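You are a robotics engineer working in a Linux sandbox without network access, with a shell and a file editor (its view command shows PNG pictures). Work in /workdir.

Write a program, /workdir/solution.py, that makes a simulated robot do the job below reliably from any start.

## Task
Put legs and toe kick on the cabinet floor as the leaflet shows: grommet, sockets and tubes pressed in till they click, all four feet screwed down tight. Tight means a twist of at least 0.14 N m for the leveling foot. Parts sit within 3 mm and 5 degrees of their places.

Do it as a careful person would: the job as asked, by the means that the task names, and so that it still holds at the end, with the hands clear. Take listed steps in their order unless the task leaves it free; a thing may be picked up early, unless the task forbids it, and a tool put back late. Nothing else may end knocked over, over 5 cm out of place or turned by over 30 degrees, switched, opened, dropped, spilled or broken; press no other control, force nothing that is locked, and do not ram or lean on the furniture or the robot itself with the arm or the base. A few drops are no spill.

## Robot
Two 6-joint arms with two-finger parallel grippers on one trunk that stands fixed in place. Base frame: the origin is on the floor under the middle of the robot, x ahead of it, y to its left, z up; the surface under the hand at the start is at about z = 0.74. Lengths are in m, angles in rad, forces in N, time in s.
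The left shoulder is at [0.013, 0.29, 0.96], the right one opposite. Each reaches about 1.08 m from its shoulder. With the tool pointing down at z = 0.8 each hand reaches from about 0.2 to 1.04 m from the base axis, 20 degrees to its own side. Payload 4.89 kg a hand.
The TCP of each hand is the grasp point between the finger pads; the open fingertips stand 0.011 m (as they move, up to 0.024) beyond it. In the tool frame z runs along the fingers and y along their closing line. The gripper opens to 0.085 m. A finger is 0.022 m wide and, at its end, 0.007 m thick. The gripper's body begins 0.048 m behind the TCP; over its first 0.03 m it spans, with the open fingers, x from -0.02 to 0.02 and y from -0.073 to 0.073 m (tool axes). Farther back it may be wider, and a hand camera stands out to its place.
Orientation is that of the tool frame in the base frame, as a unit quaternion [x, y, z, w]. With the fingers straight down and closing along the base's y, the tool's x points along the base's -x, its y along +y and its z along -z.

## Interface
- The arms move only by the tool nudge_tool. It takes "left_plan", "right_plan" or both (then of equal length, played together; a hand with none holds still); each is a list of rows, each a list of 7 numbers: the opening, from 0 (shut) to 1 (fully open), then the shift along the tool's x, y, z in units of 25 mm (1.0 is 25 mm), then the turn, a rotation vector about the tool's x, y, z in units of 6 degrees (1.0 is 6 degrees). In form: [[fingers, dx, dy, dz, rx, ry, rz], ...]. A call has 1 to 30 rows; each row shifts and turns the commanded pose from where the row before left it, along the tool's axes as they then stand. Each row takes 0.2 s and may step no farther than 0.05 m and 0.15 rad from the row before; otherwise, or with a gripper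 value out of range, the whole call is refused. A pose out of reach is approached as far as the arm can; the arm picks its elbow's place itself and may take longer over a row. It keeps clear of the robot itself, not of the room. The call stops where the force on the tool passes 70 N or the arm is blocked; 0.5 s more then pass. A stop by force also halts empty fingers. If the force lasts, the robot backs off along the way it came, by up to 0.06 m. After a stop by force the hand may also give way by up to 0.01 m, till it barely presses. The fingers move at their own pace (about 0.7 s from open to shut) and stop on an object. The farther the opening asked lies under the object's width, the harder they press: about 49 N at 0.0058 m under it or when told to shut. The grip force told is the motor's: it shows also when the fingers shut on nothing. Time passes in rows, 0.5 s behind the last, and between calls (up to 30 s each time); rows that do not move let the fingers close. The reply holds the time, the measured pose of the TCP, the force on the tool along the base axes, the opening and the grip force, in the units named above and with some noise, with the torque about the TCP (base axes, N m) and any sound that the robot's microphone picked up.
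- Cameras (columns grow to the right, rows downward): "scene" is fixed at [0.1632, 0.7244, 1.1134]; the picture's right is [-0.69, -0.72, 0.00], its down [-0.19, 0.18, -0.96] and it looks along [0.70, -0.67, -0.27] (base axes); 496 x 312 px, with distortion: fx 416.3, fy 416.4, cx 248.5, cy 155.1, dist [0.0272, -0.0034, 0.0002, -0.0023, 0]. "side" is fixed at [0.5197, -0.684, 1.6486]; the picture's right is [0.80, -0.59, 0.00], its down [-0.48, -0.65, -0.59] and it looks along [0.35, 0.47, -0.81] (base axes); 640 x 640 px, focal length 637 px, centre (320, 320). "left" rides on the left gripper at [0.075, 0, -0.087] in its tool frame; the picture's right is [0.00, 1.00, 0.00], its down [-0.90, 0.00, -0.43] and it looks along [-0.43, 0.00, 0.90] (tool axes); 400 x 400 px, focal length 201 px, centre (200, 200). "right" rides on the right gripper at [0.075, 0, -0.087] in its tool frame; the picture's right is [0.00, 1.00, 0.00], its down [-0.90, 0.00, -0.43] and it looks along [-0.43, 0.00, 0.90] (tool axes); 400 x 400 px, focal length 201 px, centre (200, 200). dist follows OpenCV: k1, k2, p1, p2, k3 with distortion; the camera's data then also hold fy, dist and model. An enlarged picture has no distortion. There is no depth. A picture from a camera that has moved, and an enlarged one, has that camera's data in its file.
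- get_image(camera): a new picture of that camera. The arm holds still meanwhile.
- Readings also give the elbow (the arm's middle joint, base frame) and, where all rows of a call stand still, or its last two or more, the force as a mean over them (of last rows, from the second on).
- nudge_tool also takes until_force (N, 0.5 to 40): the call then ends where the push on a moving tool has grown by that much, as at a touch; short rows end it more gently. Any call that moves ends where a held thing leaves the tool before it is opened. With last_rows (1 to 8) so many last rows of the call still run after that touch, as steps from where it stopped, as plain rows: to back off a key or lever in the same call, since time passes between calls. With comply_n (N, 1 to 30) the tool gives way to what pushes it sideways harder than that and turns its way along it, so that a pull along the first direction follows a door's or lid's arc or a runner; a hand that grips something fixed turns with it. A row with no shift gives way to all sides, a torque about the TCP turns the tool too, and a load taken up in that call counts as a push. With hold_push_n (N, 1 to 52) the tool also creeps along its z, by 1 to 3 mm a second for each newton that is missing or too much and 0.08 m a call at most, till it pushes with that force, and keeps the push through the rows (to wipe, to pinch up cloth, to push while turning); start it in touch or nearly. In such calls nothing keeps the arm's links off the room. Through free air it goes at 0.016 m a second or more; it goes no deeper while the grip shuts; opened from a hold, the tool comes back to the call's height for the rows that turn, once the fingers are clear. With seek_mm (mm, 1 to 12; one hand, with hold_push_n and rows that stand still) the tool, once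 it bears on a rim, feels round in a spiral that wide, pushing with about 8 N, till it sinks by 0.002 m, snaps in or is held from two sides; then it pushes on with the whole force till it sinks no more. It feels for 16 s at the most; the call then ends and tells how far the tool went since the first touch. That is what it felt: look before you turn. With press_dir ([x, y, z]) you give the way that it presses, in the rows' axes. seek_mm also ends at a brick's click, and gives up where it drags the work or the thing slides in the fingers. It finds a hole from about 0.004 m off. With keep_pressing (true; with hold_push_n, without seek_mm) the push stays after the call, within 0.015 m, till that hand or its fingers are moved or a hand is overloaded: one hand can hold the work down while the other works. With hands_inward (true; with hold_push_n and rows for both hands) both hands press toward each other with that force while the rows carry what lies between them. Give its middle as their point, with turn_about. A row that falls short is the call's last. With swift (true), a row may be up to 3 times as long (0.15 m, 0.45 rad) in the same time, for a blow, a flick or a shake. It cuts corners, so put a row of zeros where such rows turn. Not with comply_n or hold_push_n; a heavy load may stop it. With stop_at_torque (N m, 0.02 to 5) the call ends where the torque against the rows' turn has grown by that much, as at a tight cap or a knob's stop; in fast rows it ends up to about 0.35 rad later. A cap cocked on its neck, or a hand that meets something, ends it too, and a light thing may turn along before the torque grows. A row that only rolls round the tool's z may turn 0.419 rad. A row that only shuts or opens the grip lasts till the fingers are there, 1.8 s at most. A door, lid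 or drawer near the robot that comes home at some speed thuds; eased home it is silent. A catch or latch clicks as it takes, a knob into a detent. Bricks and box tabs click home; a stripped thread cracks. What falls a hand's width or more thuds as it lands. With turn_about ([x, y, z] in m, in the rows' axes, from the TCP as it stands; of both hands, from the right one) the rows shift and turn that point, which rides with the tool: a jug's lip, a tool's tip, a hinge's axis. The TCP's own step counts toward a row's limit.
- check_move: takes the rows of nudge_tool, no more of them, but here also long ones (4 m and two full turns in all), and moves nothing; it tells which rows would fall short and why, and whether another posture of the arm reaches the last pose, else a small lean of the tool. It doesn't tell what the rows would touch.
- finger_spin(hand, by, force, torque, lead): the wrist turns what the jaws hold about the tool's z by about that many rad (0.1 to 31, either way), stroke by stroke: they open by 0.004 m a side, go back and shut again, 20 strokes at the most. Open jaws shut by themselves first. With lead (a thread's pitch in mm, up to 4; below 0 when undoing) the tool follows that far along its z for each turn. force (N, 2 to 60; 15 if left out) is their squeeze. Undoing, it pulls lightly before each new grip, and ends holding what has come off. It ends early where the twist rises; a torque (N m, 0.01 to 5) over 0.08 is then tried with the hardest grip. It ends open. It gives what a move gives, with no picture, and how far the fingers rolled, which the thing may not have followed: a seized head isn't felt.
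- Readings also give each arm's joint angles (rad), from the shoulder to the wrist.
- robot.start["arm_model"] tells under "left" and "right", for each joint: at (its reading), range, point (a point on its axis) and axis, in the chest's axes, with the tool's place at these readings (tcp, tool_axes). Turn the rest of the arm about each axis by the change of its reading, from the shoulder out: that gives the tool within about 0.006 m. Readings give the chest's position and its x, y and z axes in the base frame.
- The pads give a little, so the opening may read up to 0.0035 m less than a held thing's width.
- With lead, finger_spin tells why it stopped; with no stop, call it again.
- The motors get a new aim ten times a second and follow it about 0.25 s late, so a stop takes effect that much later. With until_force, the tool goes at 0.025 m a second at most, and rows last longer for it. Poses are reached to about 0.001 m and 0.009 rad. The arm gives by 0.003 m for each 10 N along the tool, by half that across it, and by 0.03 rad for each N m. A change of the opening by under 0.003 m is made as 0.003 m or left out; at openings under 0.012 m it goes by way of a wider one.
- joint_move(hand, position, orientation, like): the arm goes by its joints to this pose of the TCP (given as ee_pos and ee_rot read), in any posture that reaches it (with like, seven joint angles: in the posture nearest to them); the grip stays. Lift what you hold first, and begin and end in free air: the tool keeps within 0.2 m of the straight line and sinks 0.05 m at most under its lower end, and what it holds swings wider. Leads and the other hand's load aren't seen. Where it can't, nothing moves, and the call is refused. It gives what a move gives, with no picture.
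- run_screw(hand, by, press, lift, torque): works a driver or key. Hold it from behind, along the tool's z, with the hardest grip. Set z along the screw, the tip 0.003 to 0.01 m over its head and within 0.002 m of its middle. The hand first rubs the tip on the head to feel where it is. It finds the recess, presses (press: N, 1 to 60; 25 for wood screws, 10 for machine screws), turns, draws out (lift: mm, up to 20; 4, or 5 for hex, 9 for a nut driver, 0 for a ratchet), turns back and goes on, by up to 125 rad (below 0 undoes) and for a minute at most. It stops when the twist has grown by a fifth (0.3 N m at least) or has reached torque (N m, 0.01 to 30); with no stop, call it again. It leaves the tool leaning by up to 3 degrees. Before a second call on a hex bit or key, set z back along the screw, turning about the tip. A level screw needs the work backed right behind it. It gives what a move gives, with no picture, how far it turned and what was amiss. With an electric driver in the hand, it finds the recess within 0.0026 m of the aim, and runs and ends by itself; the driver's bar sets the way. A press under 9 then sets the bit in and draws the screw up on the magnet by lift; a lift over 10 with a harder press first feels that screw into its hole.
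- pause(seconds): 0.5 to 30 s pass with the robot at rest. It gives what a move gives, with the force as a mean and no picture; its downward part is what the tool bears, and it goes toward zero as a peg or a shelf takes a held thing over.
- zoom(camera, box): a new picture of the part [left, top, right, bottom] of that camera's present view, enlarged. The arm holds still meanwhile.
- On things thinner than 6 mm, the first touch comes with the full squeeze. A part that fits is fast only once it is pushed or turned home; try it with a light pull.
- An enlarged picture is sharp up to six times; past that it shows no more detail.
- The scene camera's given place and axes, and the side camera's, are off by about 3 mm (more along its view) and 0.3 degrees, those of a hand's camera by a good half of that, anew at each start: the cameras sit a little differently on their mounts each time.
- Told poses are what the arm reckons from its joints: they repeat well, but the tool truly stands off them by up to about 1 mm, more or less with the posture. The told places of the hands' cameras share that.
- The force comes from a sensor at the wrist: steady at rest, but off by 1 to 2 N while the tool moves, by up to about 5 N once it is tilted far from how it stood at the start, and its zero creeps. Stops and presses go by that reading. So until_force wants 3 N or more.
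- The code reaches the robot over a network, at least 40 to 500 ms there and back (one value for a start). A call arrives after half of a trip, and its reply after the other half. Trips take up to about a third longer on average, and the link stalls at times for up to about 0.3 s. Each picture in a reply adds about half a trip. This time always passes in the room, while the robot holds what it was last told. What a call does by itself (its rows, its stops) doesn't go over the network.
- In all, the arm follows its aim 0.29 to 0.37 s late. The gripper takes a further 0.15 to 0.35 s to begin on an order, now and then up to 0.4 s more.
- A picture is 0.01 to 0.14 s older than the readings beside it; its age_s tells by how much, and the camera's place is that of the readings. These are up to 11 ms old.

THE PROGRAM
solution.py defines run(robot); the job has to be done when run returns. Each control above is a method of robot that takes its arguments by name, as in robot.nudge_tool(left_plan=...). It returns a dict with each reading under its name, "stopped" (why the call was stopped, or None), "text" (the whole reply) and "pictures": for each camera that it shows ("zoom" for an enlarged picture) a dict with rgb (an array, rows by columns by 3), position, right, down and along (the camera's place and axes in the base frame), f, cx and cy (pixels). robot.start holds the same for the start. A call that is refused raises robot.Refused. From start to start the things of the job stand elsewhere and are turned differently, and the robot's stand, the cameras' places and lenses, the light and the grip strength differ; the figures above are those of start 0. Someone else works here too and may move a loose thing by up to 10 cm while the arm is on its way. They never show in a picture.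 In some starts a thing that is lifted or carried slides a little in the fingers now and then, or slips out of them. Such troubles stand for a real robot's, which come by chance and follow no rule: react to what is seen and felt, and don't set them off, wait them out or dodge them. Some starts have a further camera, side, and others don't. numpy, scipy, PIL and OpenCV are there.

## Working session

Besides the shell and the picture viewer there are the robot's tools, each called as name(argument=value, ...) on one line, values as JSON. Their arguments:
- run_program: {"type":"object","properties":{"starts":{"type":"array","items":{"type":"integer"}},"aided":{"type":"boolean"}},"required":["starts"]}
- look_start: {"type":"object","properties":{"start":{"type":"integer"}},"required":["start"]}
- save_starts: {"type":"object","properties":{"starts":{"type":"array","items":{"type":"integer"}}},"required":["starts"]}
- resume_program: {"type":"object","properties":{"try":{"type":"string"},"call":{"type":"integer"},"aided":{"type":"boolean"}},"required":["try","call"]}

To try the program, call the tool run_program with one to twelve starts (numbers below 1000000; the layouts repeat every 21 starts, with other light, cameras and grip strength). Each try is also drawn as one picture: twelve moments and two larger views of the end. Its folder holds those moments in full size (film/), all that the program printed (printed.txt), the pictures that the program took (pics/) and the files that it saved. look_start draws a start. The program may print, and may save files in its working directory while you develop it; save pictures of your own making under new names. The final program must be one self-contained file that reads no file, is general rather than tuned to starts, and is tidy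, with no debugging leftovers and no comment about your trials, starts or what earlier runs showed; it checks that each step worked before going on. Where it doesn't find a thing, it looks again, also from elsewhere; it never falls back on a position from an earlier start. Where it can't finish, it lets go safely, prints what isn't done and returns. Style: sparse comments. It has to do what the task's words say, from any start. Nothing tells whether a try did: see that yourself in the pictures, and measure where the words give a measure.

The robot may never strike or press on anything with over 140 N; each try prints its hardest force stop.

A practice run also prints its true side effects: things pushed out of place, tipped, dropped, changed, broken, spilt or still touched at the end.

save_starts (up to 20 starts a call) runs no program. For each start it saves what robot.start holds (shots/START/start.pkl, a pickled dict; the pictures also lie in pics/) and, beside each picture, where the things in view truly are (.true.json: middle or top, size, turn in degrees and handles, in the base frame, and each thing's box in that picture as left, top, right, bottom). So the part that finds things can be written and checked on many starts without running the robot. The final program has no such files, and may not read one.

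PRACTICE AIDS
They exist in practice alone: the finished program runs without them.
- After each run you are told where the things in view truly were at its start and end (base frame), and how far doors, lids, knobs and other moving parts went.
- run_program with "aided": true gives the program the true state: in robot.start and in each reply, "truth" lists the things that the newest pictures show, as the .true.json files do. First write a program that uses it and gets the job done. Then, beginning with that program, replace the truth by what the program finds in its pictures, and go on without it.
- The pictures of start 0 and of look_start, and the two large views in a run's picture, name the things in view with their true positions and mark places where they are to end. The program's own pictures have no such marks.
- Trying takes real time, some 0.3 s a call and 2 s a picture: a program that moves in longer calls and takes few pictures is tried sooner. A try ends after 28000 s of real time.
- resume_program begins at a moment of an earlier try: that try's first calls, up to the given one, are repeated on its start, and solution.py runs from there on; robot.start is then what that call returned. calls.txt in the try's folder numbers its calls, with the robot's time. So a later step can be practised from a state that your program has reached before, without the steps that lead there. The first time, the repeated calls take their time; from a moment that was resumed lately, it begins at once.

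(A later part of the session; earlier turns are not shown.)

run_program(starts=[100,101,102,103,104,105,106,107,108,109,110,111], aided=true)

```text
start 100: the program ran to its end; ended at 1651 s after 737 calls; force stops 0; side effects: none; picture: runs/016_start100/film.png
truly, at the start (base frame, m): toe kick board middle [0.835, 0.255, 0.785], turned 10.0 degrees; pipe grommet middle [0.679, -0.215, 0.751], turned 30.0 degrees; leg socket middle [0.859, -0.342, 0.759], turned -63.0 degrees; leg socket middle [0.651, -0.128, 0.759], turned 154.0 degrees; leg socket middle [0.644, 0.048, 0.759], turned -106.0 degrees; leg socket middle [0.975, -0.217, 0.759], turned 127.0 degrees; leg tube middle [0.636, -0.397, 0.755], turned 7.0 degrees; leg tube middle [0.941, -0.454, 0.755], turned -77.0 degrees; leg tube middle [0.811, -0.456, 0.755], turned 36.0 degrees; leg tube middle [0.989, -0.104, 0.755], turned -108.0 degrees; leveling foot middle [0.839, 0.454, 0.758], turned -46.0 degrees; leveling foot middle [0.666, 0.479, 0.758], turned -124.0 degrees; leveling foot middle [0.742, 0.388, 0.758], turned 26.0 degrees; leveling foot middle [1.02, 0.456, 0.758], turned 168.0 degrees; cabinet floor panel middle [0.825, 0.0, 0.749], turned -90.0 degrees
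truly, at the end (base frame, m): toe kick board middle [0.757, -0.001, 0.795], turned -90.0 degrees; pipe grommet middle [0.835, -0.001, 0.757], turned 9.0 degrees; leg socket middle [0.9, -0.116, 0.766], turned -57.0 degrees; leg socket middle [0.77, 0.115, 0.766], turned 164.0 degrees; leg socket middle [0.9, 0.114, 0.766], turned -96.0 degrees; leg socket middle [0.77, -0.115, 0.766], turned 166.0 degrees; leg tube middle [0.9, 0.114, 0.807], turned -160.0 degrees; leg tube middle [0.77, 0.115, 0.807], turned -161.0 degrees; leg tube middle [0.9, -0.116, 0.807], turned -143.0 degrees; leg tube middle [0.77, -0.115, 0.807], turned -163.0 degrees; leveling foot middle [0.77, -0.115, 0.848], turned -87.0 degrees; leveling foot middle [0.77, 0.115, 0.848], turned -153.0 degrees; leveling foot middle [0.9, 0.114, 0.848], turned 6.0 degrees; leveling foot middle [0.9, -0.116, 0.848], turned 129.0 degrees
left to do 0 time 1650.4 cpu 155

start 101: the program ran to its end; ended at 2001 s after 797 calls; force stops 0; side effects: none; picture: runs/016_start101/film.png
truly, at the start (base frame, m): toe kick board middle [0.825, 0.208, 0.785], turned 16.0 degrees; pipe grommet middle [0.994, -0.37, 0.751], turned -38.0 degrees; leg socket middle [0.728, -0.397, 0.759], turned 3.0 degrees; leg socket middle [0.866, -0.352, 0.759], turned -16.0 degrees; leg socket middle [0.8, -0.476, 0.759], turned 72.0 degrees; leg socket middle [0.698, -0.498, 0.759], turned 124.0 degrees; leg tube middle [0.656, -0.381, 0.755], turned -87.0 degrees; leg tube middle [0.771, -0.307, 0.755], turned 161.0 degrees; leg tube middle [0.899, -0.463, 0.755], turned -92.0 degrees; leg tube middle [0.661, -0.298, 0.755], turned 12.0 degrees; leveling foot middle [0.647, 0.415, 0.758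], turned 4.0 degrees; leveling foot middle [1.058, 0.305, 0.758], turned 46.0 degrees; leveling foot middle [0.766, 0.355, 0.758], turned 136.0 degrees; leveling foot middle [0.891, 0.428, 0.758], turned 118.0 degrees; slotted rest middle [0.832, 0.183, 0.754], turned 16.0 degrees
truly, at the end (base frame, m): toe kick board middle [0.758, -0.05, 0.795], turned -90.0 degrees; pipe grommet middle [0.835, -0.05, 0.757], turned -2.0 degrees; leg socket middle [0.9, 0.065, 0.766], turned 32.0 degrees; leg socket middle [0.77, -0.164, 0.766], turned -6.0 degrees; leg socket middle [0.77, 0.066, 0.766], turned 107.0 degrees; leg socket middle [0.9, -0.165, 0.766], turned 155.0 degrees; leg tube middle [0.9, -0.165, 0.807], turned -170.0 degrees; leg tube middle [0.9, 0.065, 0.807], turned -100.0 degrees; leg tube middle [0.77, -0.164, 0.807], turned -170.0 degrees; leg tube middle [0.77, 0.066, 0.807], turned -151.0 degrees; leveling foot middle [0.9, -0.165, 0.848], turned -36.0 degrees; leveling foot middle [0.77, -0.164, 0.848], turned 15.0 degrees; leveling foot middle [0.77, 0.066, 0.848], turned 106.0 degrees; leveling foot middle [0.9, 0.065, 0.848], turned 98.0 degrees
Looking again: the socket slipped out of the fingers.
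left to do 0 time 2000.7 cpu 170

start 102: the program ran to its end; ended at 1525 s after 728 calls; force stops 0; side effects: none; picture: runs/016_start102/film.png
truly, at the start (base frame, m): toe kick board middle [0.81, 0.287, 0.785], turned 2.0 degrees; pipe grommet middle [0.662, -0.289, 0.751], turned 96.0 degrees; leg socket middle [0.632, -0.204, 0.759], turned -169.0 degrees; leg socket middle [0.841, -0.186, 0.759], turned 40.0 degrees; leg socket middle [0.743, -0.278, 0.759], turned 16.0 degrees; leg socket middle [1.019, -0.259, 0.759], turned -95.0 degrees; leg tube middle [0.75, -0.38, 0.755], turned 163.0 degrees; leg tube middle [0.952, -0.401, 0.755], turned -176.0 degrees; leg tube middle [0.874, -0.314, 0.755], turned -173.0 degrees; leg tube middle [0.978, -0.167, 0.755], turned 162.0 degrees; leveling foot middle [0.65, 0.2, 0.758], turned -103.0 degrees; leveling foot middle [0.732, 0.393, 0.758], turned 79.0 degrees; leveling foot middle [0.822, 0.431, 0.758], turned 13.0 degrees; leveling foot middle [0.902, 0.445, 0.758], turned 11.0 degrees; slotted rest middle [0.811, 0.261, 0.754], turned 2.0 degrees; cabinet floor panel middle [0.826, 0.05, 0.749], turned -90.0 degrees
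truly, at the end (base frame, m): toe kick board middle [0.758, 0.048, 0.795], turned -90.0 degrees; pipe grommet middle [0.836, 0.049, 0.757], turned 116.0 degrees; leg socket middle [0.901, 0.164, 0.766], turned -138.0 degrees; leg socket middle [0.771, 0.164, 0.766], turned 60.0 degrees; leg socket middle [0.901, -0.066, 0.766], turned 25.0 degrees; leg socket middle [0.771, -0.066, 0.766], turned -86.0 degrees; leg tube middle [0.901, 0.164, 0.807], turned -120.0 degrees; leg tube middle [0.771, 0.164, 0.807], turned -70.0 degrees; leg tube middle [0.901, -0.066, 0.807], turned -90.0 degrees; leg tube middle [0.771, -0.066, 0.807], turned -53.0 degrees; leveling foot middle [0.901, -0.066, 0.848], turned -102.0 degrees; leveling foot middle [0.901, 0.164, 0.848], turned 59.0 degrees; leveling foot middle [0.771, -0.066, 0.848], turned -27.0 degrees; leveling foot middle [0.771, 0.164, 0.848], turned -9.0 degrees; slotted rest middle [0.811, 0.262, 0.754], turned 2.0 degrees
left to do 0 time 1525.3 cpu 125

start 103: the program ran to its end; ended at 1693 s after 789 calls; force stops 0; side effects: none; picture: runs/016_start103/film.png
truly, at the start (base frame, m): toe kick board middle [0.804, 0.203, 0.785], turned 1.0 degrees; pipe grommet middle [0.676, -0.514, 0.751], turned 138.0 degrees; leg socket middle [0.98, -0.405, 0.759], turned 64.0 degrees; leg socket middle [0.683, -0.3, 0.759], turned -54.0 degrees; leg socket middle [0.632, -0.091, 0.759], turned -155.0 degrees; leg socket middle [0.836, -0.562, 0.759], turned 15.0 degrees; leg tube middle [0.738, -0.422, 0.755], turned -30.0 degrees; leg tube middle [0.812, -0.289, 0.755], turned 41.0 degrees; leg tube middle [0.838, -0.406, 0.755], turned 91.0 degrees; leg tube middle [0.941, -0.303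, 0.755], turned 20.0 degrees; leveling foot middle [0.949, 0.42, 0.758], turned -85.0 degrees; leveling foot middle [0.688, 0.297, 0.758], turned -4.0 degrees; leveling foot middle [0.787, 0.313, 0.758], turned 13.0 degrees; leveling foot middle [1.019, 0.313, 0.758], turned -108.0 degrees; slotted rest middle [0.804, 0.177, 0.754], turned 1.0 degrees; cabinet floor panel middle [0.825, -0.05, 0.749], turned -90.0 degrees
truly, at the end (base frame, m): toe kick board middle [0.756, -0.052, 0.795], turned -90.0 degrees; pipe grommet middle [0.835, -0.051, 0.757], turned -179.0 degrees; leg socket middle [0.77, -0.166, 0.766], turned 84.0 degrees; leg socket middle [0.77, 0.064, 0.766], turned -25.0 degrees; leg socket middle [0.9, 0.065, 0.766], turned -134.0 degrees; leg socket middle [0.9, -0.165, 0.766], turned 45.0 degrees; leg tube middle [0.9, 0.065, 0.807], turned -161.0 degrees; leg tube middle [0.77, 0.064, 0.807], turned -139.0 degrees; leg tube middle [0.9, -0.165, 0.807], turned -169.0 degrees; leg tube middle [0.77, -0.166, 0.807], turned 180.0 degrees; leveling foot middle [0.9, -0.165, 0.848], turned -125.0 degrees; leveling foot middle [0.9, 0.065, 0.848], turned -14.0 degrees; leveling foot middle [0.77, 0.064, 0.848], turned -7.0 degrees; leveling foot middle [0.77, -0.166, 0.848], turned -137.0 degrees
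Trying again: the grommet did not click.
Trying again: the grommet is held fast.
left to do 0 time 1692.7 cpu 164

start 104: the program ran to its end; ended at 1699 s after 730 calls; force stops 0; side effects: none; picture: runs/016_start104/film.png
truly, at the start (base frame, m): toe kick board middle [0.801, 0.294, 0.785], turned -3.0 degrees; pipe grommet middle [0.996, -0.155, 0.751], turned 22.0 degrees; leg socket middle [0.649, -0.18, 0.759], turned 5.0 degrees; leg socket middle [0.767, -0.356, 0.759], turned -26.0 degrees; leg socket middle [0.653, -0.103, 0.759], turned -178.0 degrees; leg socket middle [1.072, -0.259, 0.759], turned -63.0 degrees; leg tube middle [0.775, -0.506, 0.755], turned -47.0 degrees; leg tube middle [0.785, -0.207, 0.755], turned 146.0 degrees; leg tube middle [0.892, -0.226, 0.755], turned -94.0 degrees; leg tube middle [0.972, -0.366, 0.755], turned -172.0 degrees; leveling foot middle [0.69, 0.384, 0.758], turned 178.0 degrees; leveling foot middle [0.965, 0.429, 0.758], turned -120.0 degrees; leveling foot middle [0.768, 0.492, 0.758], turned 136.0 degrees; leveling foot middle [0.986, 0.549, 0.758], turned -111.0 degrees; slotted rest middle [0.799, 0.267, 0.754], turned -3.0 degrees
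truly, at the end (base frame, m): toe kick board middle [0.757, 0.049, 0.795], turned -90.0 degrees; pipe grommet middle [0.836, 0.05, 0.757], turned 42.0 degrees; leg socket middle [0.901, -0.065, 0.766], turned 6.0 degrees; leg socket middle [0.771, 0.165, 0.766], turned 13.0 degrees; leg socket middle [0.901, 0.165, 0.766], turned -167.0 degrees; leg socket middle [0.771, -0.065, 0.766], turned -62.0 degrees; leg tube middle [0.901, 0.165, 0.807], turned -150.0 degrees; leg tube middle [0.771, -0.065, 0.807], turned 60.0 degrees; leg tube middle [0.901, -0.065, 0.807], turned -170.0 degrees; leg tube middle [0.771, 0.165, 0.807], turned -70.0 degrees; leveling foot middle [0.901, 0.165, 0.848], turned 158.0 degrees; leveling foot middle [0.901, -0.065, 0.848], turned -160.0 degrees; leveling foot middle [0.771, 0.165, 0.848], turned 106.0 degrees; leveling foot middle [0.771, -0.065, 0.848], turned -150.0 degrees; slotted rest middle [0.799, 0.268, 0.754], turned -3.0 degrees
left to do 0 time 1698.6 cpu 144

start 105: the program ran to its end; ended at 1685 s after 765 calls; force stops 0; side effects: none; picture: runs/016_start105/film.png
truly, at the start (base frame, m): toe kick board middle [0.805, 0.221, 0.785], turned 0.0 degrees; pipe grommet middle [0.694, -0.472, 0.751], turned 176.0 degrees; leg socket middle [0.644, -0.297, 0.759], turned -22.0 degrees; leg socket middle [1.061, -0.386, 0.759], turned 106.0 degrees; leg socket middle [0.801, -0.317, 0.759], turned 146.0 degrees; leg socket middle [0.811, -0.461, 0.759], turned 140.0 degrees; leg tube middle [1.019, -0.508, 0.755], turned 105.0 degrees; leg tube middle [0.717, -0.356, 0.755], turned -83.0 degrees; leg tube middle [0.911, -0.457, 0.755], turned -147.0 degrees; leg tube middle [0.912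, -0.318, 0.755], turned 87.0 degrees; leveling foot middle [0.875, 0.453, 0.758], turned -41.0 degrees; leveling foot middle [0.652, 0.103, 0.758], turned -12.0 degrees; leveling foot middle [0.846, 0.313, 0.758], turned 47.0 degrees; leveling foot middle [0.746, 0.402, 0.758], turned -103.0 degrees; slotted rest middle [0.805, 0.195, 0.754], turned 0.0 degrees
truly, at the end (base frame, m): toe kick board middle [0.757, -0.051, 0.795], turned -90.0 degrees; pipe grommet middle [0.836, -0.051, 0.757], turned -137.0 degrees; leg socket middle [0.901, 0.064, 0.766], turned 7.0 degrees; leg socket middle [0.77, -0.166, 0.766], turned 116.0 degrees; leg socket middle [0.9, -0.166, 0.766], turned 155.0 degrees; leg socket middle [0.771, 0.064, 0.766], turned -171.0 degrees; leg tube middle [0.771, 0.064, 0.807], turned -142.0 degrees; leg tube middle [0.901, 0.064, 0.807], turned -160.0 degrees; leg tube middle [0.9, -0.166, 0.807], turned -170.0 degrees; leg tube middle [0.77, -0.166, 0.807], turned -61.0 degrees; leveling foot middle [0.771, 0.064, 0.848], turned -70.0 degrees; leveling foot middle [0.901, 0.064, 0.848], turned -12.0 degrees; leveling foot middle [0.77, -0.166, 0.848], turned 17.0 degrees; leveling foot middle [0.9, -0.166, 0.848], turned -143.0 degrees
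left to do 0 time 1684.6 cpu 147

start 106: the program ran to its end; ended at 1122 s after 540 calls; force stops 1, the hardest at 82 N; side effects: none; picture: runs/016_start106/film.png
truly, at the start (base frame, m): toe kick board middle [0.877, 0.244, 0.785], turned -1.0 degrees; pipe grommet middle [0.831, -0.573, 0.751], turned -158.0 degrees; leg socket middle [0.744, -0.551, 0.759], turned -119.0 degrees; leg socket middle [0.656, -0.05, 0.759], turned 178.0 degrees; leg socket middle [0.842, -0.285, 0.759], turned 44.0 degrees; leg socket middle [1.031, -0.433, 0.759], turned -85.0 degrees; leg tube middle [0.713, -0.284, 0.755], turned 20.0 degrees; leg tube middle [0.906, -0.459, 0.755], turned -70.0 degrees; leg tube middle [0.68, -0.423, 0.755], turned 175.0 degrees; leg tube middle [0.798, -0.395, 0.755], turned -139.0 degrees; leveling foot middle [0.656, 0.071, 0.758], turned 11.0 degrees; leveling foot middle [0.674, 0.438, 0.758], turned -55.0 degrees; leveling foot middle [0.893, 0.34, 0.758], turned -142.0 degrees; leveling foot middle [0.665, 0.277, 0.758], turned 89.0 degrees; cabinet floor panel middle [0.825, -0.05, 0.749], turned -90.0 degrees
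truly, at the end (base frame, m): toe kick board middle [0.877, 0.244, 0.785], turned -1.0 degrees; pipe grommet middle [0.774, -0.484, 0.757], turned 132.0 degrees; leg socket middle [0.687, -0.384, 0.766], turned 124.0 degrees; leg socket middle [0.861, -0.583, 0.766], turned 90.0 degrees; leg socket middle [0.644, -0.507, 0.766], turned -66.0 degrees; leg socket middle [0.904, -0.46, 0.766], turned -150.0 degrees; leg tube middle [0.904, -0.46, 0.807], turned 93.0 degrees; leg tube middle [0.823, 0.161, 0.759], turned -107.0 degrees; leg tube middle [0.861, -0.583, 0.807], turned 145.0 degrees; leg tube middle [0.644, -0.507, 0.807], turned 92.0 degrees; leveling foot middle [0.656, 0.071, 0.758], turned 11.0 degrees; leveling foot middle [0.674, 0.438, 0.758], turned -55.0 degrees; leveling foot middle [0.893, 0.34, 0.758], turned -142.0 degrees; leveling foot middle [0.665, 0.277, 0.758], turned 89.0 degrees; cabinet floor panel middle [0.777, -0.475, 0.749], turned 161.0 degrees
Looking again: the socket slipped out of the fingers.
Looking again: the socket slipped out of the fingers.
Trying again: the tube did not click.
FAILED tube 3 the right arm was stopped: stopped in row 4 (right hand): the force on the tool passed its limit at 82 N (the readings are from after the stop); the commanded pose is now the measured one
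Stopped: the right arm was stopped: stopped in row 4 (right hand): the force on the tool passed its limit at 82 N (the readings are from after the stop); the commanded pose is now the measured one.
Not done: the tube at the front left.
Not done: the tube at the front right.
Not done: the toe kick.
Not done: the foot at the back left.
Not done: the foot at the back right.
Not done: the foot at the front left.
Not done: the foot at the front right.
left to do 7 time 1122.1 cpu 214

start 107: the program ran to its end; ended at 1892 s after 838 calls; force stops 0; side effects: none; picture: runs/016_start107/film.png
truly, at the start (base frame, m): toe kick board middle [0.903, 0.248, 0.785], turned -2.0 degrees; pipe grommet middle [1.064, -0.345, 0.751], turned 81.0 degrees; leg socket middle [0.98, -0.257, 0.759], turned 179.0 degrees; leg socket middle [0.702, -0.019, 0.759], turned 32.0 degrees; leg socket middle [0.802, -0.248, 0.759], turned 7.0 degrees; leg socket middle [0.889, -0.267, 0.759], turned 162.0 degrees; leg tube middle [0.678, -0.122, 0.755], turned 30.0 degrees; leg tube middle [0.712, -0.229, 0.755], turned -48.0 degrees; leg tube middle [0.942, -0.417, 0.755], turned -32.0 degrees; leg tube middle [0.77, -0.476, 0.755], turned -122.0 degrees; leveling foot middle [0.702, 0.119, 0.758], turned -31.0 degrees; leveling foot middle [0.762, 0.365, 0.758], turned 140.0 degrees; leveling foot middle [0.757, 0.474, 0.758], turned 120.0 degrees; leveling foot middle [0.95, 0.409, 0.758], turned -65.0 degrees; slotted rest middle [0.902, 0.221, 0.754], turned -2.0 degrees; cabinet floor panel middle [0.875, 0.0, 0.749], turned -90.0 degrees
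truly, at the end (base frame, m): toe kick board middle [0.806, -0.001, 0.795], turned -90.0 degrees; pipe grommet middle [0.885, 0.0, 0.757], turned 100.0 degrees; leg socket middle [0.82, -0.115, 0.766], turned 179.0 degrees; leg socket middle [0.95, 0.115, 0.766], turned 42.0 degrees; leg socket middle [0.82, 0.115, 0.766], turned 36.0 degrees; leg socket middle [0.95, -0.115, 0.766], turned 173.0 degrees; leg tube middle [0.95, 0.115, 0.807], turned -150.0 degrees; leg tube middle [0.95, -0.115, 0.807], turned -170.0 degrees; leg tube middle [0.82, -0.115, 0.807], turned -156.0 degrees; leg tube middle [0.82, 0.115, 0.807], turned -150.0 degrees; leveling foot middle [0.95, -0.115, 0.848], turned -51.0 degrees; leveling foot middle [0.82, 0.115, 0.848], turned 120.0 degrees; leveling foot middle [0.82, -0.115, 0.848], turned 70.0 degrees; leveling foot middle [0.95, 0.115, 0.848], turned -85.0 degrees
Looking again: the tube slipped out of the fingers.
left to do 0 time 1891.5 cpu 190

start 108: the program ran to its end; ended at 1720 s after 807 calls; force stops 0; side effects: none; picture: runs/016_start108/film.png
truly, at the start (base frame, m): toe kick board middle [0.866, 0.195, 0.785], turned -5.0 degrees; pipe grommet middle [0.982, -0.49, 0.751], turned 33.0 degrees; leg socket middle [0.72, -0.316, 0.759], turned -121.0 degrees; leg socket middle [0.705, -0.159, 0.759], turned -99.0 degrees; leg socket middle [0.913, -0.263, 0.759], turned 78.0 degrees; leg socket middle [0.82, -0.288, 0.759], turned 43.0 degrees; leg tube middle [0.772, -0.451, 0.755], turned -172.0 degrees; leg tube middle [0.926, -0.359, 0.755], turned -80.0 degrees; leg tube middle [0.834, -0.576, 0.755], turned -52.0 degrees; leg tube middle [0.848, -0.384, 0.755], turned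 39.0 degrees; leveling foot middle [0.736, 0.416, 0.758], turned -147.0 degrees; leveling foot middle [0.778, 0.312, 0.758], turned 37.0 degrees; leveling foot middle [0.893, 0.301, 0.758], turned 34.0 degrees; leveling foot middle [1.064, 0.358, 0.758], turned -19.0 degrees; slotted rest middle [0.863, 0.169, 0.754], turned -5.0 degrees; cabinet floor panel middle [0.875, -0.05, 0.749], turned -90.0 degrees
truly, at the end (base frame, m): toe kick board middle [0.807, -0.051, 0.795], turned -90.0 degrees; pipe grommet middle [0.885, -0.05, 0.757], turned 63.0 degrees; leg socket middle [0.82, 0.065, 0.766], turned -100.0 degrees; leg socket middle [0.95, 0.065, 0.766], turned -80.0 degrees; leg socket middle [0.82, -0.165, 0.766], turned 48.0 degrees; leg socket middle [0.95, -0.165, 0.766], turned 48.0 degrees; leg tube middle [0.95, 0.065, 0.807], turned -114.0 degrees; leg tube middle [0.82, -0.165, 0.807], turned -38.0 degrees; leg tube middle [0.95, -0.165, 0.807], turned 180.0 degrees; leg tube middle [0.82, 0.065, 0.807], turned -177.0 degrees; leveling foot middle [0.82, 0.065, 0.848], turned 180.0 degrees; leveling foot middle [0.95, -0.165, 0.848], turned 7.0 degrees; leveling foot middle [0.95, 0.065, 0.848], turned 24.0 degrees; leveling foot middle [0.82, -0.165, 0.848], turned -48.0 degrees
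Looking again: the tube slipped out of the fingers.
left to do 0 time 1719.8 cpu 185

start 109: the program ran to its end; ended at 991 s after 487 calls; force stops 1, the hardest at 106 N; side effects: none; picture: runs/016_start109/film.png
truly, at the start (base frame, m): toe kick board middle [0.856, 0.253, 0.785], turned -2.0 degrees; pipe grommet middle [0.924, -0.507, 0.751], turned -48.0 degrees; leg socket middle [0.662, -0.428, 0.759], turned -68.0 degrees; leg socket middle [0.81, -0.271, 0.759], turned -95.0 degrees; leg socket middle [0.703, -0.126, 0.759], turned 156.0 degrees; leg socket middle [0.891, -0.343, 0.759], turned 85.0 degrees; leg tube middle [0.681, -0.317, 0.755], turned 105.0 degrees; leg tube middle [0.761, -0.352, 0.755], turned -22.0 degrees; leg tube middle [0.771, -0.403, 0.755], turned -36.0 degrees; leg tube middle [0.929, -0.245, 0.755], turned 138.0 degrees; leveling foot middle [0.806, 0.498, 0.758], turned -166.0 degrees; leveling foot middle [0.704, 0.347, 0.758], turned -165.0 degrees; leveling foot middle [0.985, 0.345, 0.758], turned -24.0 degrees; leveling foot middle [0.975, 0.508, 0.758], turned 39.0 degrees; slotted rest middle [0.855, 0.227, 0.754], turned -2.0 degrees; cabinet floor panel middle [0.875, 0.0, 0.749], turned -90.0 degrees
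truly, at the end (base frame, m): toe kick board middle [0.856, 0.253, 0.785], turned -2.0 degrees; pipe grommet middle [0.885, 0.0, 0.757], turned -3.0 degrees; leg socket middle [0.82, -0.115, 0.766], turned -47.0 degrees; leg socket middle [0.95, -0.115, 0.766], turned -86.0 degrees; leg socket middle [0.95, 0.115, 0.766], turned 158.0 degrees; leg socket middle [0.82, 0.115, 0.766], turned 115.0 degrees; leg tube middle [0.95, -0.115, 0.807], turned -170.0 degrees; leg tube middle [0.85, 0.185, 0.755], turned 86.0 degrees; leg tube middle [0.82, 0.115, 0.807], turned -160.0 degrees; leg tube middle [0.95, 0.115, 0.807], turned -160.0 degrees; leveling foot middle [0.806, 0.498, 0.758], turned -166.0 degrees; leveling foot middle [0.704, 0.347, 0.758], turned -165.0 degrees; leveling foot middle [0.985, 0.345, 0.758], turned -24.0 degrees; leveling foot middle [0.975, 0.508, 0.758], turned 39.0 degrees
Trying again: the tube did not click.
FAILED tube 3 the right arm was stopped: stopped in row 9 (right hand): the force on the tool passed its limit at 106 N (the readings are from after the stop); the commanded pose is now the measured one
Stopped: the right arm was stopped: stopped in row 9 (right hand): the force on the tool passed its limit at 106 N (the readings are from after the stop); the commanded pose is now the measured one.
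Not done: the tube at the front left.
Not done: the tube at the front right.
Not done: the toe kick.
Not done: the foot at the back left.
Not done: the foot at the back right.
Not done: the foot at the front left.
Not done: the foot at the front right.
left to do 7 time 990.4 cpu 141

start 110: the program ran to its end; ended at 1818 s after 757 calls; force stops 0; side effects: none; picture: runs/016_start110/film.png
truly, at the start (base frame, m): toe kick board middle [0.882, 0.197, 0.785], turned 4.0 degrees; pipe grommet middle [0.721, -0.49, 0.751], turned 88.0 degrees; leg socket middle [0.946, -0.506, 0.759], turned -114.0 degrees; leg socket middle [0.856, -0.285, 0.759], turned 162.0 degrees; leg socket middle [0.964, -0.262, 0.759], turned -146.0 degrees; leg socket middle [0.709, -0.236, 0.759], turned -95.0 degrees; leg tube middle [0.819, -0.354, 0.755], turned 179.0 degrees; leg tube middle [1.088, -0.435, 0.755], turned -45.0 degrees; leg tube middle [0.974, -0.372, 0.755], turned 32.0 degrees; leg tube middle [0.825, -0.464, 0.755], turned -101.0 degrees; leveling foot middle [0.872, 0.462, 0.758], turned 177.0 degrees; leveling foot middle [0.751, 0.446, 0.758], turned -96.0 degrees; leveling foot middle [0.902, 0.301, 0.758], turned 76.0 degrees; leveling foot middle [1.108, 0.347, 0.758], turned -153.0 degrees
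truly, at the end (base frame, m): toe kick board middle [0.806, -0.052, 0.795], turned -90.0 degrees; pipe grommet middle [0.885, -0.05, 0.757], turned 132.0 degrees; leg socket middle [0.82, 0.065, 0.766], turned -86.0 degrees; leg socket middle [0.95, -0.165, 0.766], turned 172.0 degrees; leg socket middle [0.82, -0.165, 0.766], turned 164.0 degrees; leg socket middle [0.95, 0.065, 0.766], turned -95.0 degrees; leg tube middle [0.95, -0.165, 0.807], turned -120.0 degrees; leg tube middle [0.82, -0.165, 0.807], turned -177.0 degrees; leg tube middle [0.82, 0.065, 0.807], turned -132.0 degrees; leg tube middle [0.95, 0.065, 0.807], turned -160.0 degrees; leveling foot middle [0.82, 0.065, 0.848], turned 147.0 degrees; leveling foot middle [0.82, -0.165, 0.848], turned -136.0 degrees; leveling foot middle [0.95, 0.065, 0.848], turned 66.0 degrees; leveling foot middle [0.95, -0.165, 0.848], turned 177.0 degrees
left to do 0 time 1818.1 cpu 136

start 111: the program ran to its end; ended at 1852 s after 794 calls; force stops 0; side effects: none; picture: runs/016_start111/film.png
truly, at the start (base frame, m): toe kick board middle [0.803, 0.26, 0.785], turned 1.0 degrees; pipe grommet middle [0.972, -0.375, 0.751], turned -16.0 degrees; leg socket middle [0.645, 0.009, 0.759], turned 177.0 degrees; leg socket middle [0.687, -0.263, 0.759], turned -8.0 degrees; leg socket middle [0.665, -0.465, 0.759], turned -31.0 degrees; leg socket middle [0.999, -0.287, 0.759], turned -57.0 degrees; leg tube middle [0.797, -0.25, 0.755], turned -5.0 degrees; leg tube middle [0.677, -0.356, 0.755], turned -62.0 degrees; leg tube middle [1.128, -0.391, 0.755], turned -39.0 degrees; leg tube middle [0.847, -0.353, 0.755], turned 36.0 degrees; leveling foot middle [0.656, 0.416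, 0.758], turned -158.0 degrees; leveling foot middle [0.818, 0.384, 0.758], turned 63.0 degrees; leveling foot middle [0.924, 0.427, 0.758], turned 139.0 degrees; leveling foot middle [1.099, 0.371, 0.758], turned -25.0 degrees; slotted rest middle [0.803, 0.234, 0.754], turned 1.0 degrees; cabinet floor panel middle [0.825, -0.05, 0.749], turned -90.0 degrees
truly, at the end (base frame, m): toe kick board middle [0.756, -0.051, 0.795], turned -90.0 degrees; pipe grommet middle [0.835, -0.05, 0.757], turned 13.0 degrees; leg socket middle [0.9, 0.065, 0.766], turned -173.0 degrees; leg socket middle [0.77, 0.065, 0.766], turned -28.0 degrees; leg socket middle [0.9, -0.165, 0.766], turned -1.0 degrees; leg socket middle [0.77, -0.165, 0.766], turned -48.0 degrees; leg tube middle [0.77, 0.065, 0.807], turned 165.0 degrees; leg tube middle [0.9, 0.065, 0.807], turned -160.0 degrees; leg tube middle [0.77, -0.165, 0.807], turned 152.0 degrees; leg tube middle [0.9, -0.165, 0.807], turned -140.0 degrees; leveling foot middle [0.77, 0.065, 0.848], turned 173.0 degrees; leveling foot middle [0.9, -0.165, 0.848], turned 23.0 degrees; leveling foot middle [0.9, 0.065, 0.848], turned 119.0 degrees; leveling foot middle [0.77, -0.165, 0.848], turned -54.0 degrees; slotted rest middle [0.803, 0.234, 0.754], turned 1.0 degrees
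left to do 0 time 1852.2 cpu 181
```

```bash
cd /workdir && python3 sm.py 016 | cut -c1-330; for s in 109 106; do n=$(grep -n -m1 "did not click" runs/016_start$s/trace.txt | cut -d: -f1); tail -n +$n runs/016_start$s/trace.txt | grep -v "LOOK\| PLAN\|o=85\|^      " | head -30 | cut -c9-175; echo; done
```

```text
100: G0 S1 S2 S3 S4 T1 T2 relay T3 T4 K s3.0 F1 s3.0 F2 s3.0 F3 s3.0 F4
101: re [0] relay top G0 S1 <#159 drop socket REAL> [0] S2 S3 S4 T1 T2 T3 T4 K s3.0 F1 s3.0 F2 s3.0 F3 s3.0 F4
102: G0 S1 S2 S3 S4 T1 T2 T3 T4 K s3.0 F1 s3.0 F2 s3.0 F3 s3.0 F4
103: (deaf) top <#98 the grommet did not click> <#121 the grommet is held fast> G0 S1 S2 S3 S4 T1 T2 relay T3 relay T4 K s3.0 F1 s3.0 F2 s3.0 F3 s3.0 F4
104: [0] relay G0 S1 S2 S3 S4 T1 T2 T3 T4 K s3.0 F1 s3.0 F2 s3.0 F3 s3.0 F4
105: [0] G0 S1 S2 re [0] S3 S4 T1 T2 T3 relay T4 K s3.0 F1 s3.0 F2 s3.0 F3 s3.0 F4
106: [0] G0 <#98 drop socket REAL> [180] [0] S1 S2 <#187 drop socket REAL> [90] [0] S3 relay relay S4 T1 T2 (deaf) top <#382 the tube did not click> WRONG#394 x x x x x x x <#532 the tube would not go into its seat> relay <#536 the right arm was stopped: stopped in row 4 (right hand): the force on the tool pa> FAILED-T3
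107: relay G0 S1 re [0] S2 S3 S4 T1 T2 T3 relay <#315 drop tube REAL> [90] relay T4 K s3.0 F1 s3.0 F2 s3.0 F3 s3.0 F4
108: G0 S1 S2 S3 S4 T1 relay T2 relay T3 <#319 drop tube REAL> [90] T4 K s3.0 F1 s3.0 F2 s3.0 F3 s3.0 F4
109: [90] re [0] G0 S1 S2 [0] S3 S4 T1 T2 relay (deaf) top <#331 the tube did not click> WRONG#343 (deaf) x x x x x x x <#481 the tube would not go into its seat> relay <#483 the right arm was stopped: stopped in row 9 (right hand): the force on the tool pa> FAILED-T3
110: [0] G0 S1 S2 S3 S4 T1 T2 relay T3 relay T4 K s3.0 F1 s3.0 F2 s3.0 F3 s3.0 F4
111: [90] G0 S1 S2 S3 S4 T1 relay T2 relay T3 relay T4 K s3.0 F1 s3.0 F2 s3.0 F3 s3.0 F4
#331]     !! Trouble the tube did not click
#331]   !! Trouble the tube did not click
#331] BACK_OFF 
#332]   . r 7 o=15 {'until_force': 15} [0.7722, 0.0867, 0.9339] F [-0.2, 2.4, -0.3] M [-0.09, -0.03, -0.28] w 0.0148 0.0  
#332] = plan left tube at [0.82  0.114 0.807] tr1 cost 2.0 lean 0>0 open 0.05 gc 0.0 to [0.8199 0.1142 0.7628] final=True
#332] EXAMINE tube [0.8199 0.1142 0.8068] est 0 m2.26 tr1 TRUE  d=[0.1 0.8 0.2] yaw=-160.0 tilt=0
#333]   . r 24 o=15  [0.5791, -0.4995, 1.0299] F [0.2, 0.9, -0.5] M [-0.09, 0.05, -0.01] w 0.0148 0.1  
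#334]   . l 19 o=62  [0.8441, 0.1147, 0.9735] F [-0.5, 0.0, 0.0] M [0.01, -0.07, 0.01] w 0.0619 0.1  
#343] = examine tube [0.8203 0.115  0.8018] est 180 m1.54 tr2 TRUE  d=[-0.3 -0.   5.2] yaw=-160.0 tilt=0
#343] = plan right tube at [ 0.761 -0.352  0.755] tr1 cost 3.6 lean 36>54 open 0.05 gc 0.0 to [0.8199 0.1142 0.7628] final=True
#343] EXAMINE tube [ 0.7612 -0.3525  0.755 ] est 90 m2.07 tr1 TRUE  d=[-0.2  0.5  0. ] yaw=-22.0 tilt=90
#345]   . r 14 o=15  [0.7845, -0.3523, 0.9226] F [0.1, 0.1, -0.6] M [0.01, 0.02, 0.0] w 0.0148 0.0  
#348] = examine tube [ 0.7606 -0.3524  0.755 ] est 90 m2.13 tr2 TRUE  d=[0.4 0.4 0. ] yaw=-22.0 tilt=90
#348] = plan right tube at [ 0.761 -0.352  0.755] tr2 cost 3.1 lean 36>54 open 0.05 gc 0.0 to [0.8199 0.1142 0.7628] final=True
#348] CONFIRM 
#351] = confirm ok tube [ 0.7615 -0.3525  0.755 ] est 90 m2.10 tr2 TRUE  d=[-0.5  0.5  0. ] yaw=-22.0 tilt=90
#351] PICK_UP 
#352]   . r 3 o=50  [0.8032, -0.37, 0.8182] F [0.3, -1.2, -0.2] M [0.14, 0.05, -0.03] w 0.05 0.1  
#353]   . r 13 o=50 {'until_force': 7} [0.7704, -0.3566, 0.7684] F [0.3, -1.0, -0.3] M [0.13, 0.06, -0.03] w 0.05 0.0  
#354]   . r 1 o=0  [0.7705, -0.3567, 0.7684] F [0.0, -1.0, 0.2] M [0.12, 0.02, -0.02] w 0.03 45.5  
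#356]   . r 3 o=0  [0.7705, -0.3566, 0.777] F [0.5, -0.7, -0.9] M [0.1, 0.11, -0.02] w 0.03 45.9  
#357]   . r 5 o=0  [0.7704, -0.3566, 0.8182] F [0.4, -0.9, -0.6] M [0.12, 0.07, -0.01] w 0.03 45.8  
#357] INSERT 
#357]   FAKE DEAF
#358]   . r 30 o=0  [0.8124, 0.1024, 0.8901] F [-0.1, 3.1, 42.4] M [0.63, -0.12, -0.03] w 0.03 45.9  
#359]   . r 1 o=0  [0.8124, 0.1026, 0.8889] F [-0.5, 2.6, 41.9] M [0.69, -0.1, -0.04] w 0.03 45.6  
#359]   LOWER_IN put [0.8133 0.1028 0.8165]
#360]     . r 5 o=0  [0.8126, 0.1017, 0.8529] F [-0.4, 3.7, 46.2] M [0.52, -0.36, -0.02] w 0.0296 45.5  
#361]     . r 1 o=0  [0.813, 0.1015, 0.8458] F [-1.9, -1.3, 34.3] M [0.4, -0.16, 0.09] w 0.0264 44.9  
#362]     . r 9 o=0 {'until_force': 5} [0.813, 0.1015, 0.8455] F [-1.8, -0.7, 3.8] M [0.03, 0.03, -0.01] w 0.0264 45.5  stopped in row 3 (right hand): the force on the

#382]     !! Trouble the tube did not click
#382]   !! Trouble the tube did not click
#382] BACK_OFF 
#383]   . r 7 o=15 {'until_force': 15} [0.7234, 0.0377, 0.9346] F [-0.3, -1.3, 0.6] M [0.1, 0.14, 0.14] w 0.0151 0.0  
#383] = plan left tube at [0.771 0.065 0.807] tr1 cost 2.0 lean 0>0 open 0.05 gc 0.0 to [0.7706 0.0649 0.7634] final=True
#383] EXAMINE tube [0.7706 0.0649 0.8074] est 0 m2.13 tr1 TRUE  d=[-0.6  0.1 -0.4] yaw=-158.0 tilt=0
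#384]   . r 22 o=15  [0.5803, -0.4995, 1.0303] F [0.5, 0.2, 0.2] M [-0.03, 0.07, -0.04] w 0.0151 0.0  
#385]   . l 19 o=62  [0.7942, 0.0642, 0.9758] F [-1.1, 0.2, 0.8] M [-0.05, -0.17, 0.0] w 0.0619 0.2  
#394] = examine tube [0.7704 0.0648 0.8023] est 180 m1.49 tr2 TRUE  d=[-0.4  0.2  4.7] yaw=-158.0 tilt=0
#394] = plan right tube at [ 0.908 -0.458  0.755] tr1 cost 4.1 lean 37>54 open 0.05 gc 0.0 to [0.7706 0.0649 0.7634] final=True
#394] EXAMINE tube [ 0.9078 -0.4584  0.755 ] est 90 m1.59 tr1 TRUE  d=[-1.8 -0.6  0. ] yaw=-70.0 tilt=90
#396]   . r 16 o=15  [0.9319, -0.4582, 0.9228] F [-0.2, -0.2, -0.1] M [0.03, -0.06, -0.03] w 0.0151 0.0  
#399] = examine tube [ 0.9071 -0.4595  0.755 ] est 90 m1.93 tr2 TRUE  d=[-1.1  0.5  0. ] yaw=-70.0 tilt=90
#399] = plan right tube at [ 0.907 -0.46   0.755] tr2 cost 3.7 lean 37>54 open 0.05 gc 0.0 to [0.7706 0.0649 0.7634] final=True
#399] CONFIRM 
#402] = confirm ok tube [ 0.9069 -0.4592  0.755 ] est 90 m2.09 tr2 TRUE  d=[-0.9  0.2  0. ] yaw=-70.0 tilt=90
#402] PICK_UP 
#403]   . r 3 o=50  [0.9161, -0.5051, 0.8184] F [-0.5, -0.2, -0.7] M [0.07, -0.09, -0.01] w 0.0504 0.0  
#404]   . r 13 o=50 {'until_force': 7} [0.9097, -0.4689, 0.7678] F [0.4, 0.2, -0.1] M [-0.01, 0.01, 0.06] w 0.0504 0.1  
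#405]   . r 1 o=50  [0.9084, -0.4687, 0.7687] F [-0.4, 0.6, -0.1] M [-0.06, -0.07, 0.01] w 0.0504 0.0  
#406]   . r 1 o=0  [0.9085, -0.4687, 0.7687] F [-0.4, 0.3, -0.5] M [0.0, -0.07, 0.0] w 0.0297 44.5  
#408]   . r 3 o=0  [0.9084, -0.4683, 0.7763] F [0.4, 0.3, -2.3] M [0.12, 0.03, 0.06] w 0.0297 45.1  
#409]   . r 5 o=0  [0.9084, -0.4687, 0.8176] F [-0.2, 0.3, -1.1] M [0.04, -0.03, 0.01] w 0.0297 44.7  
#409] INSERT 
#410]   . r 30 o=0  [0.8143, 0.0164, 0.9081] F [0.3, -2.2, -0.2] M [0.21, 0.12, 0.22] w 0.0297 45.1  
#411]   . r 9 o=0  [0.7596, 0.0581, 0.8881] F [-0.5, -4.6, 42.0] M [0.33, -0.22, 0.36] w 0.0288 44.4  
#411]   LOWER_IN put [0.7592 0.0583 0.817 ]
#412]     . r 5 o=0  [0.7588, 0.0583, 0.8517] F [0.9, -1.3, 44.5] M [0.33, -0.29, 0.15] w 0.0288 44.7  
#413]     . r 1 o=0  [0.7589, 0.0584, 0.8517] F [0.0, -1.6, 44.9] M [0.36, -0.24, 0.15] w 0.0288 44.2  
#414]     . r 8 o=0 {'until_force': 5} [0.7594, 0.0581, 0.8455] F [-2.3, -3.6, -7.2] M [0.02, 0.27, 0.12] w 0.0269 44.6  stopped in row 3 (right hand): the force on th
```

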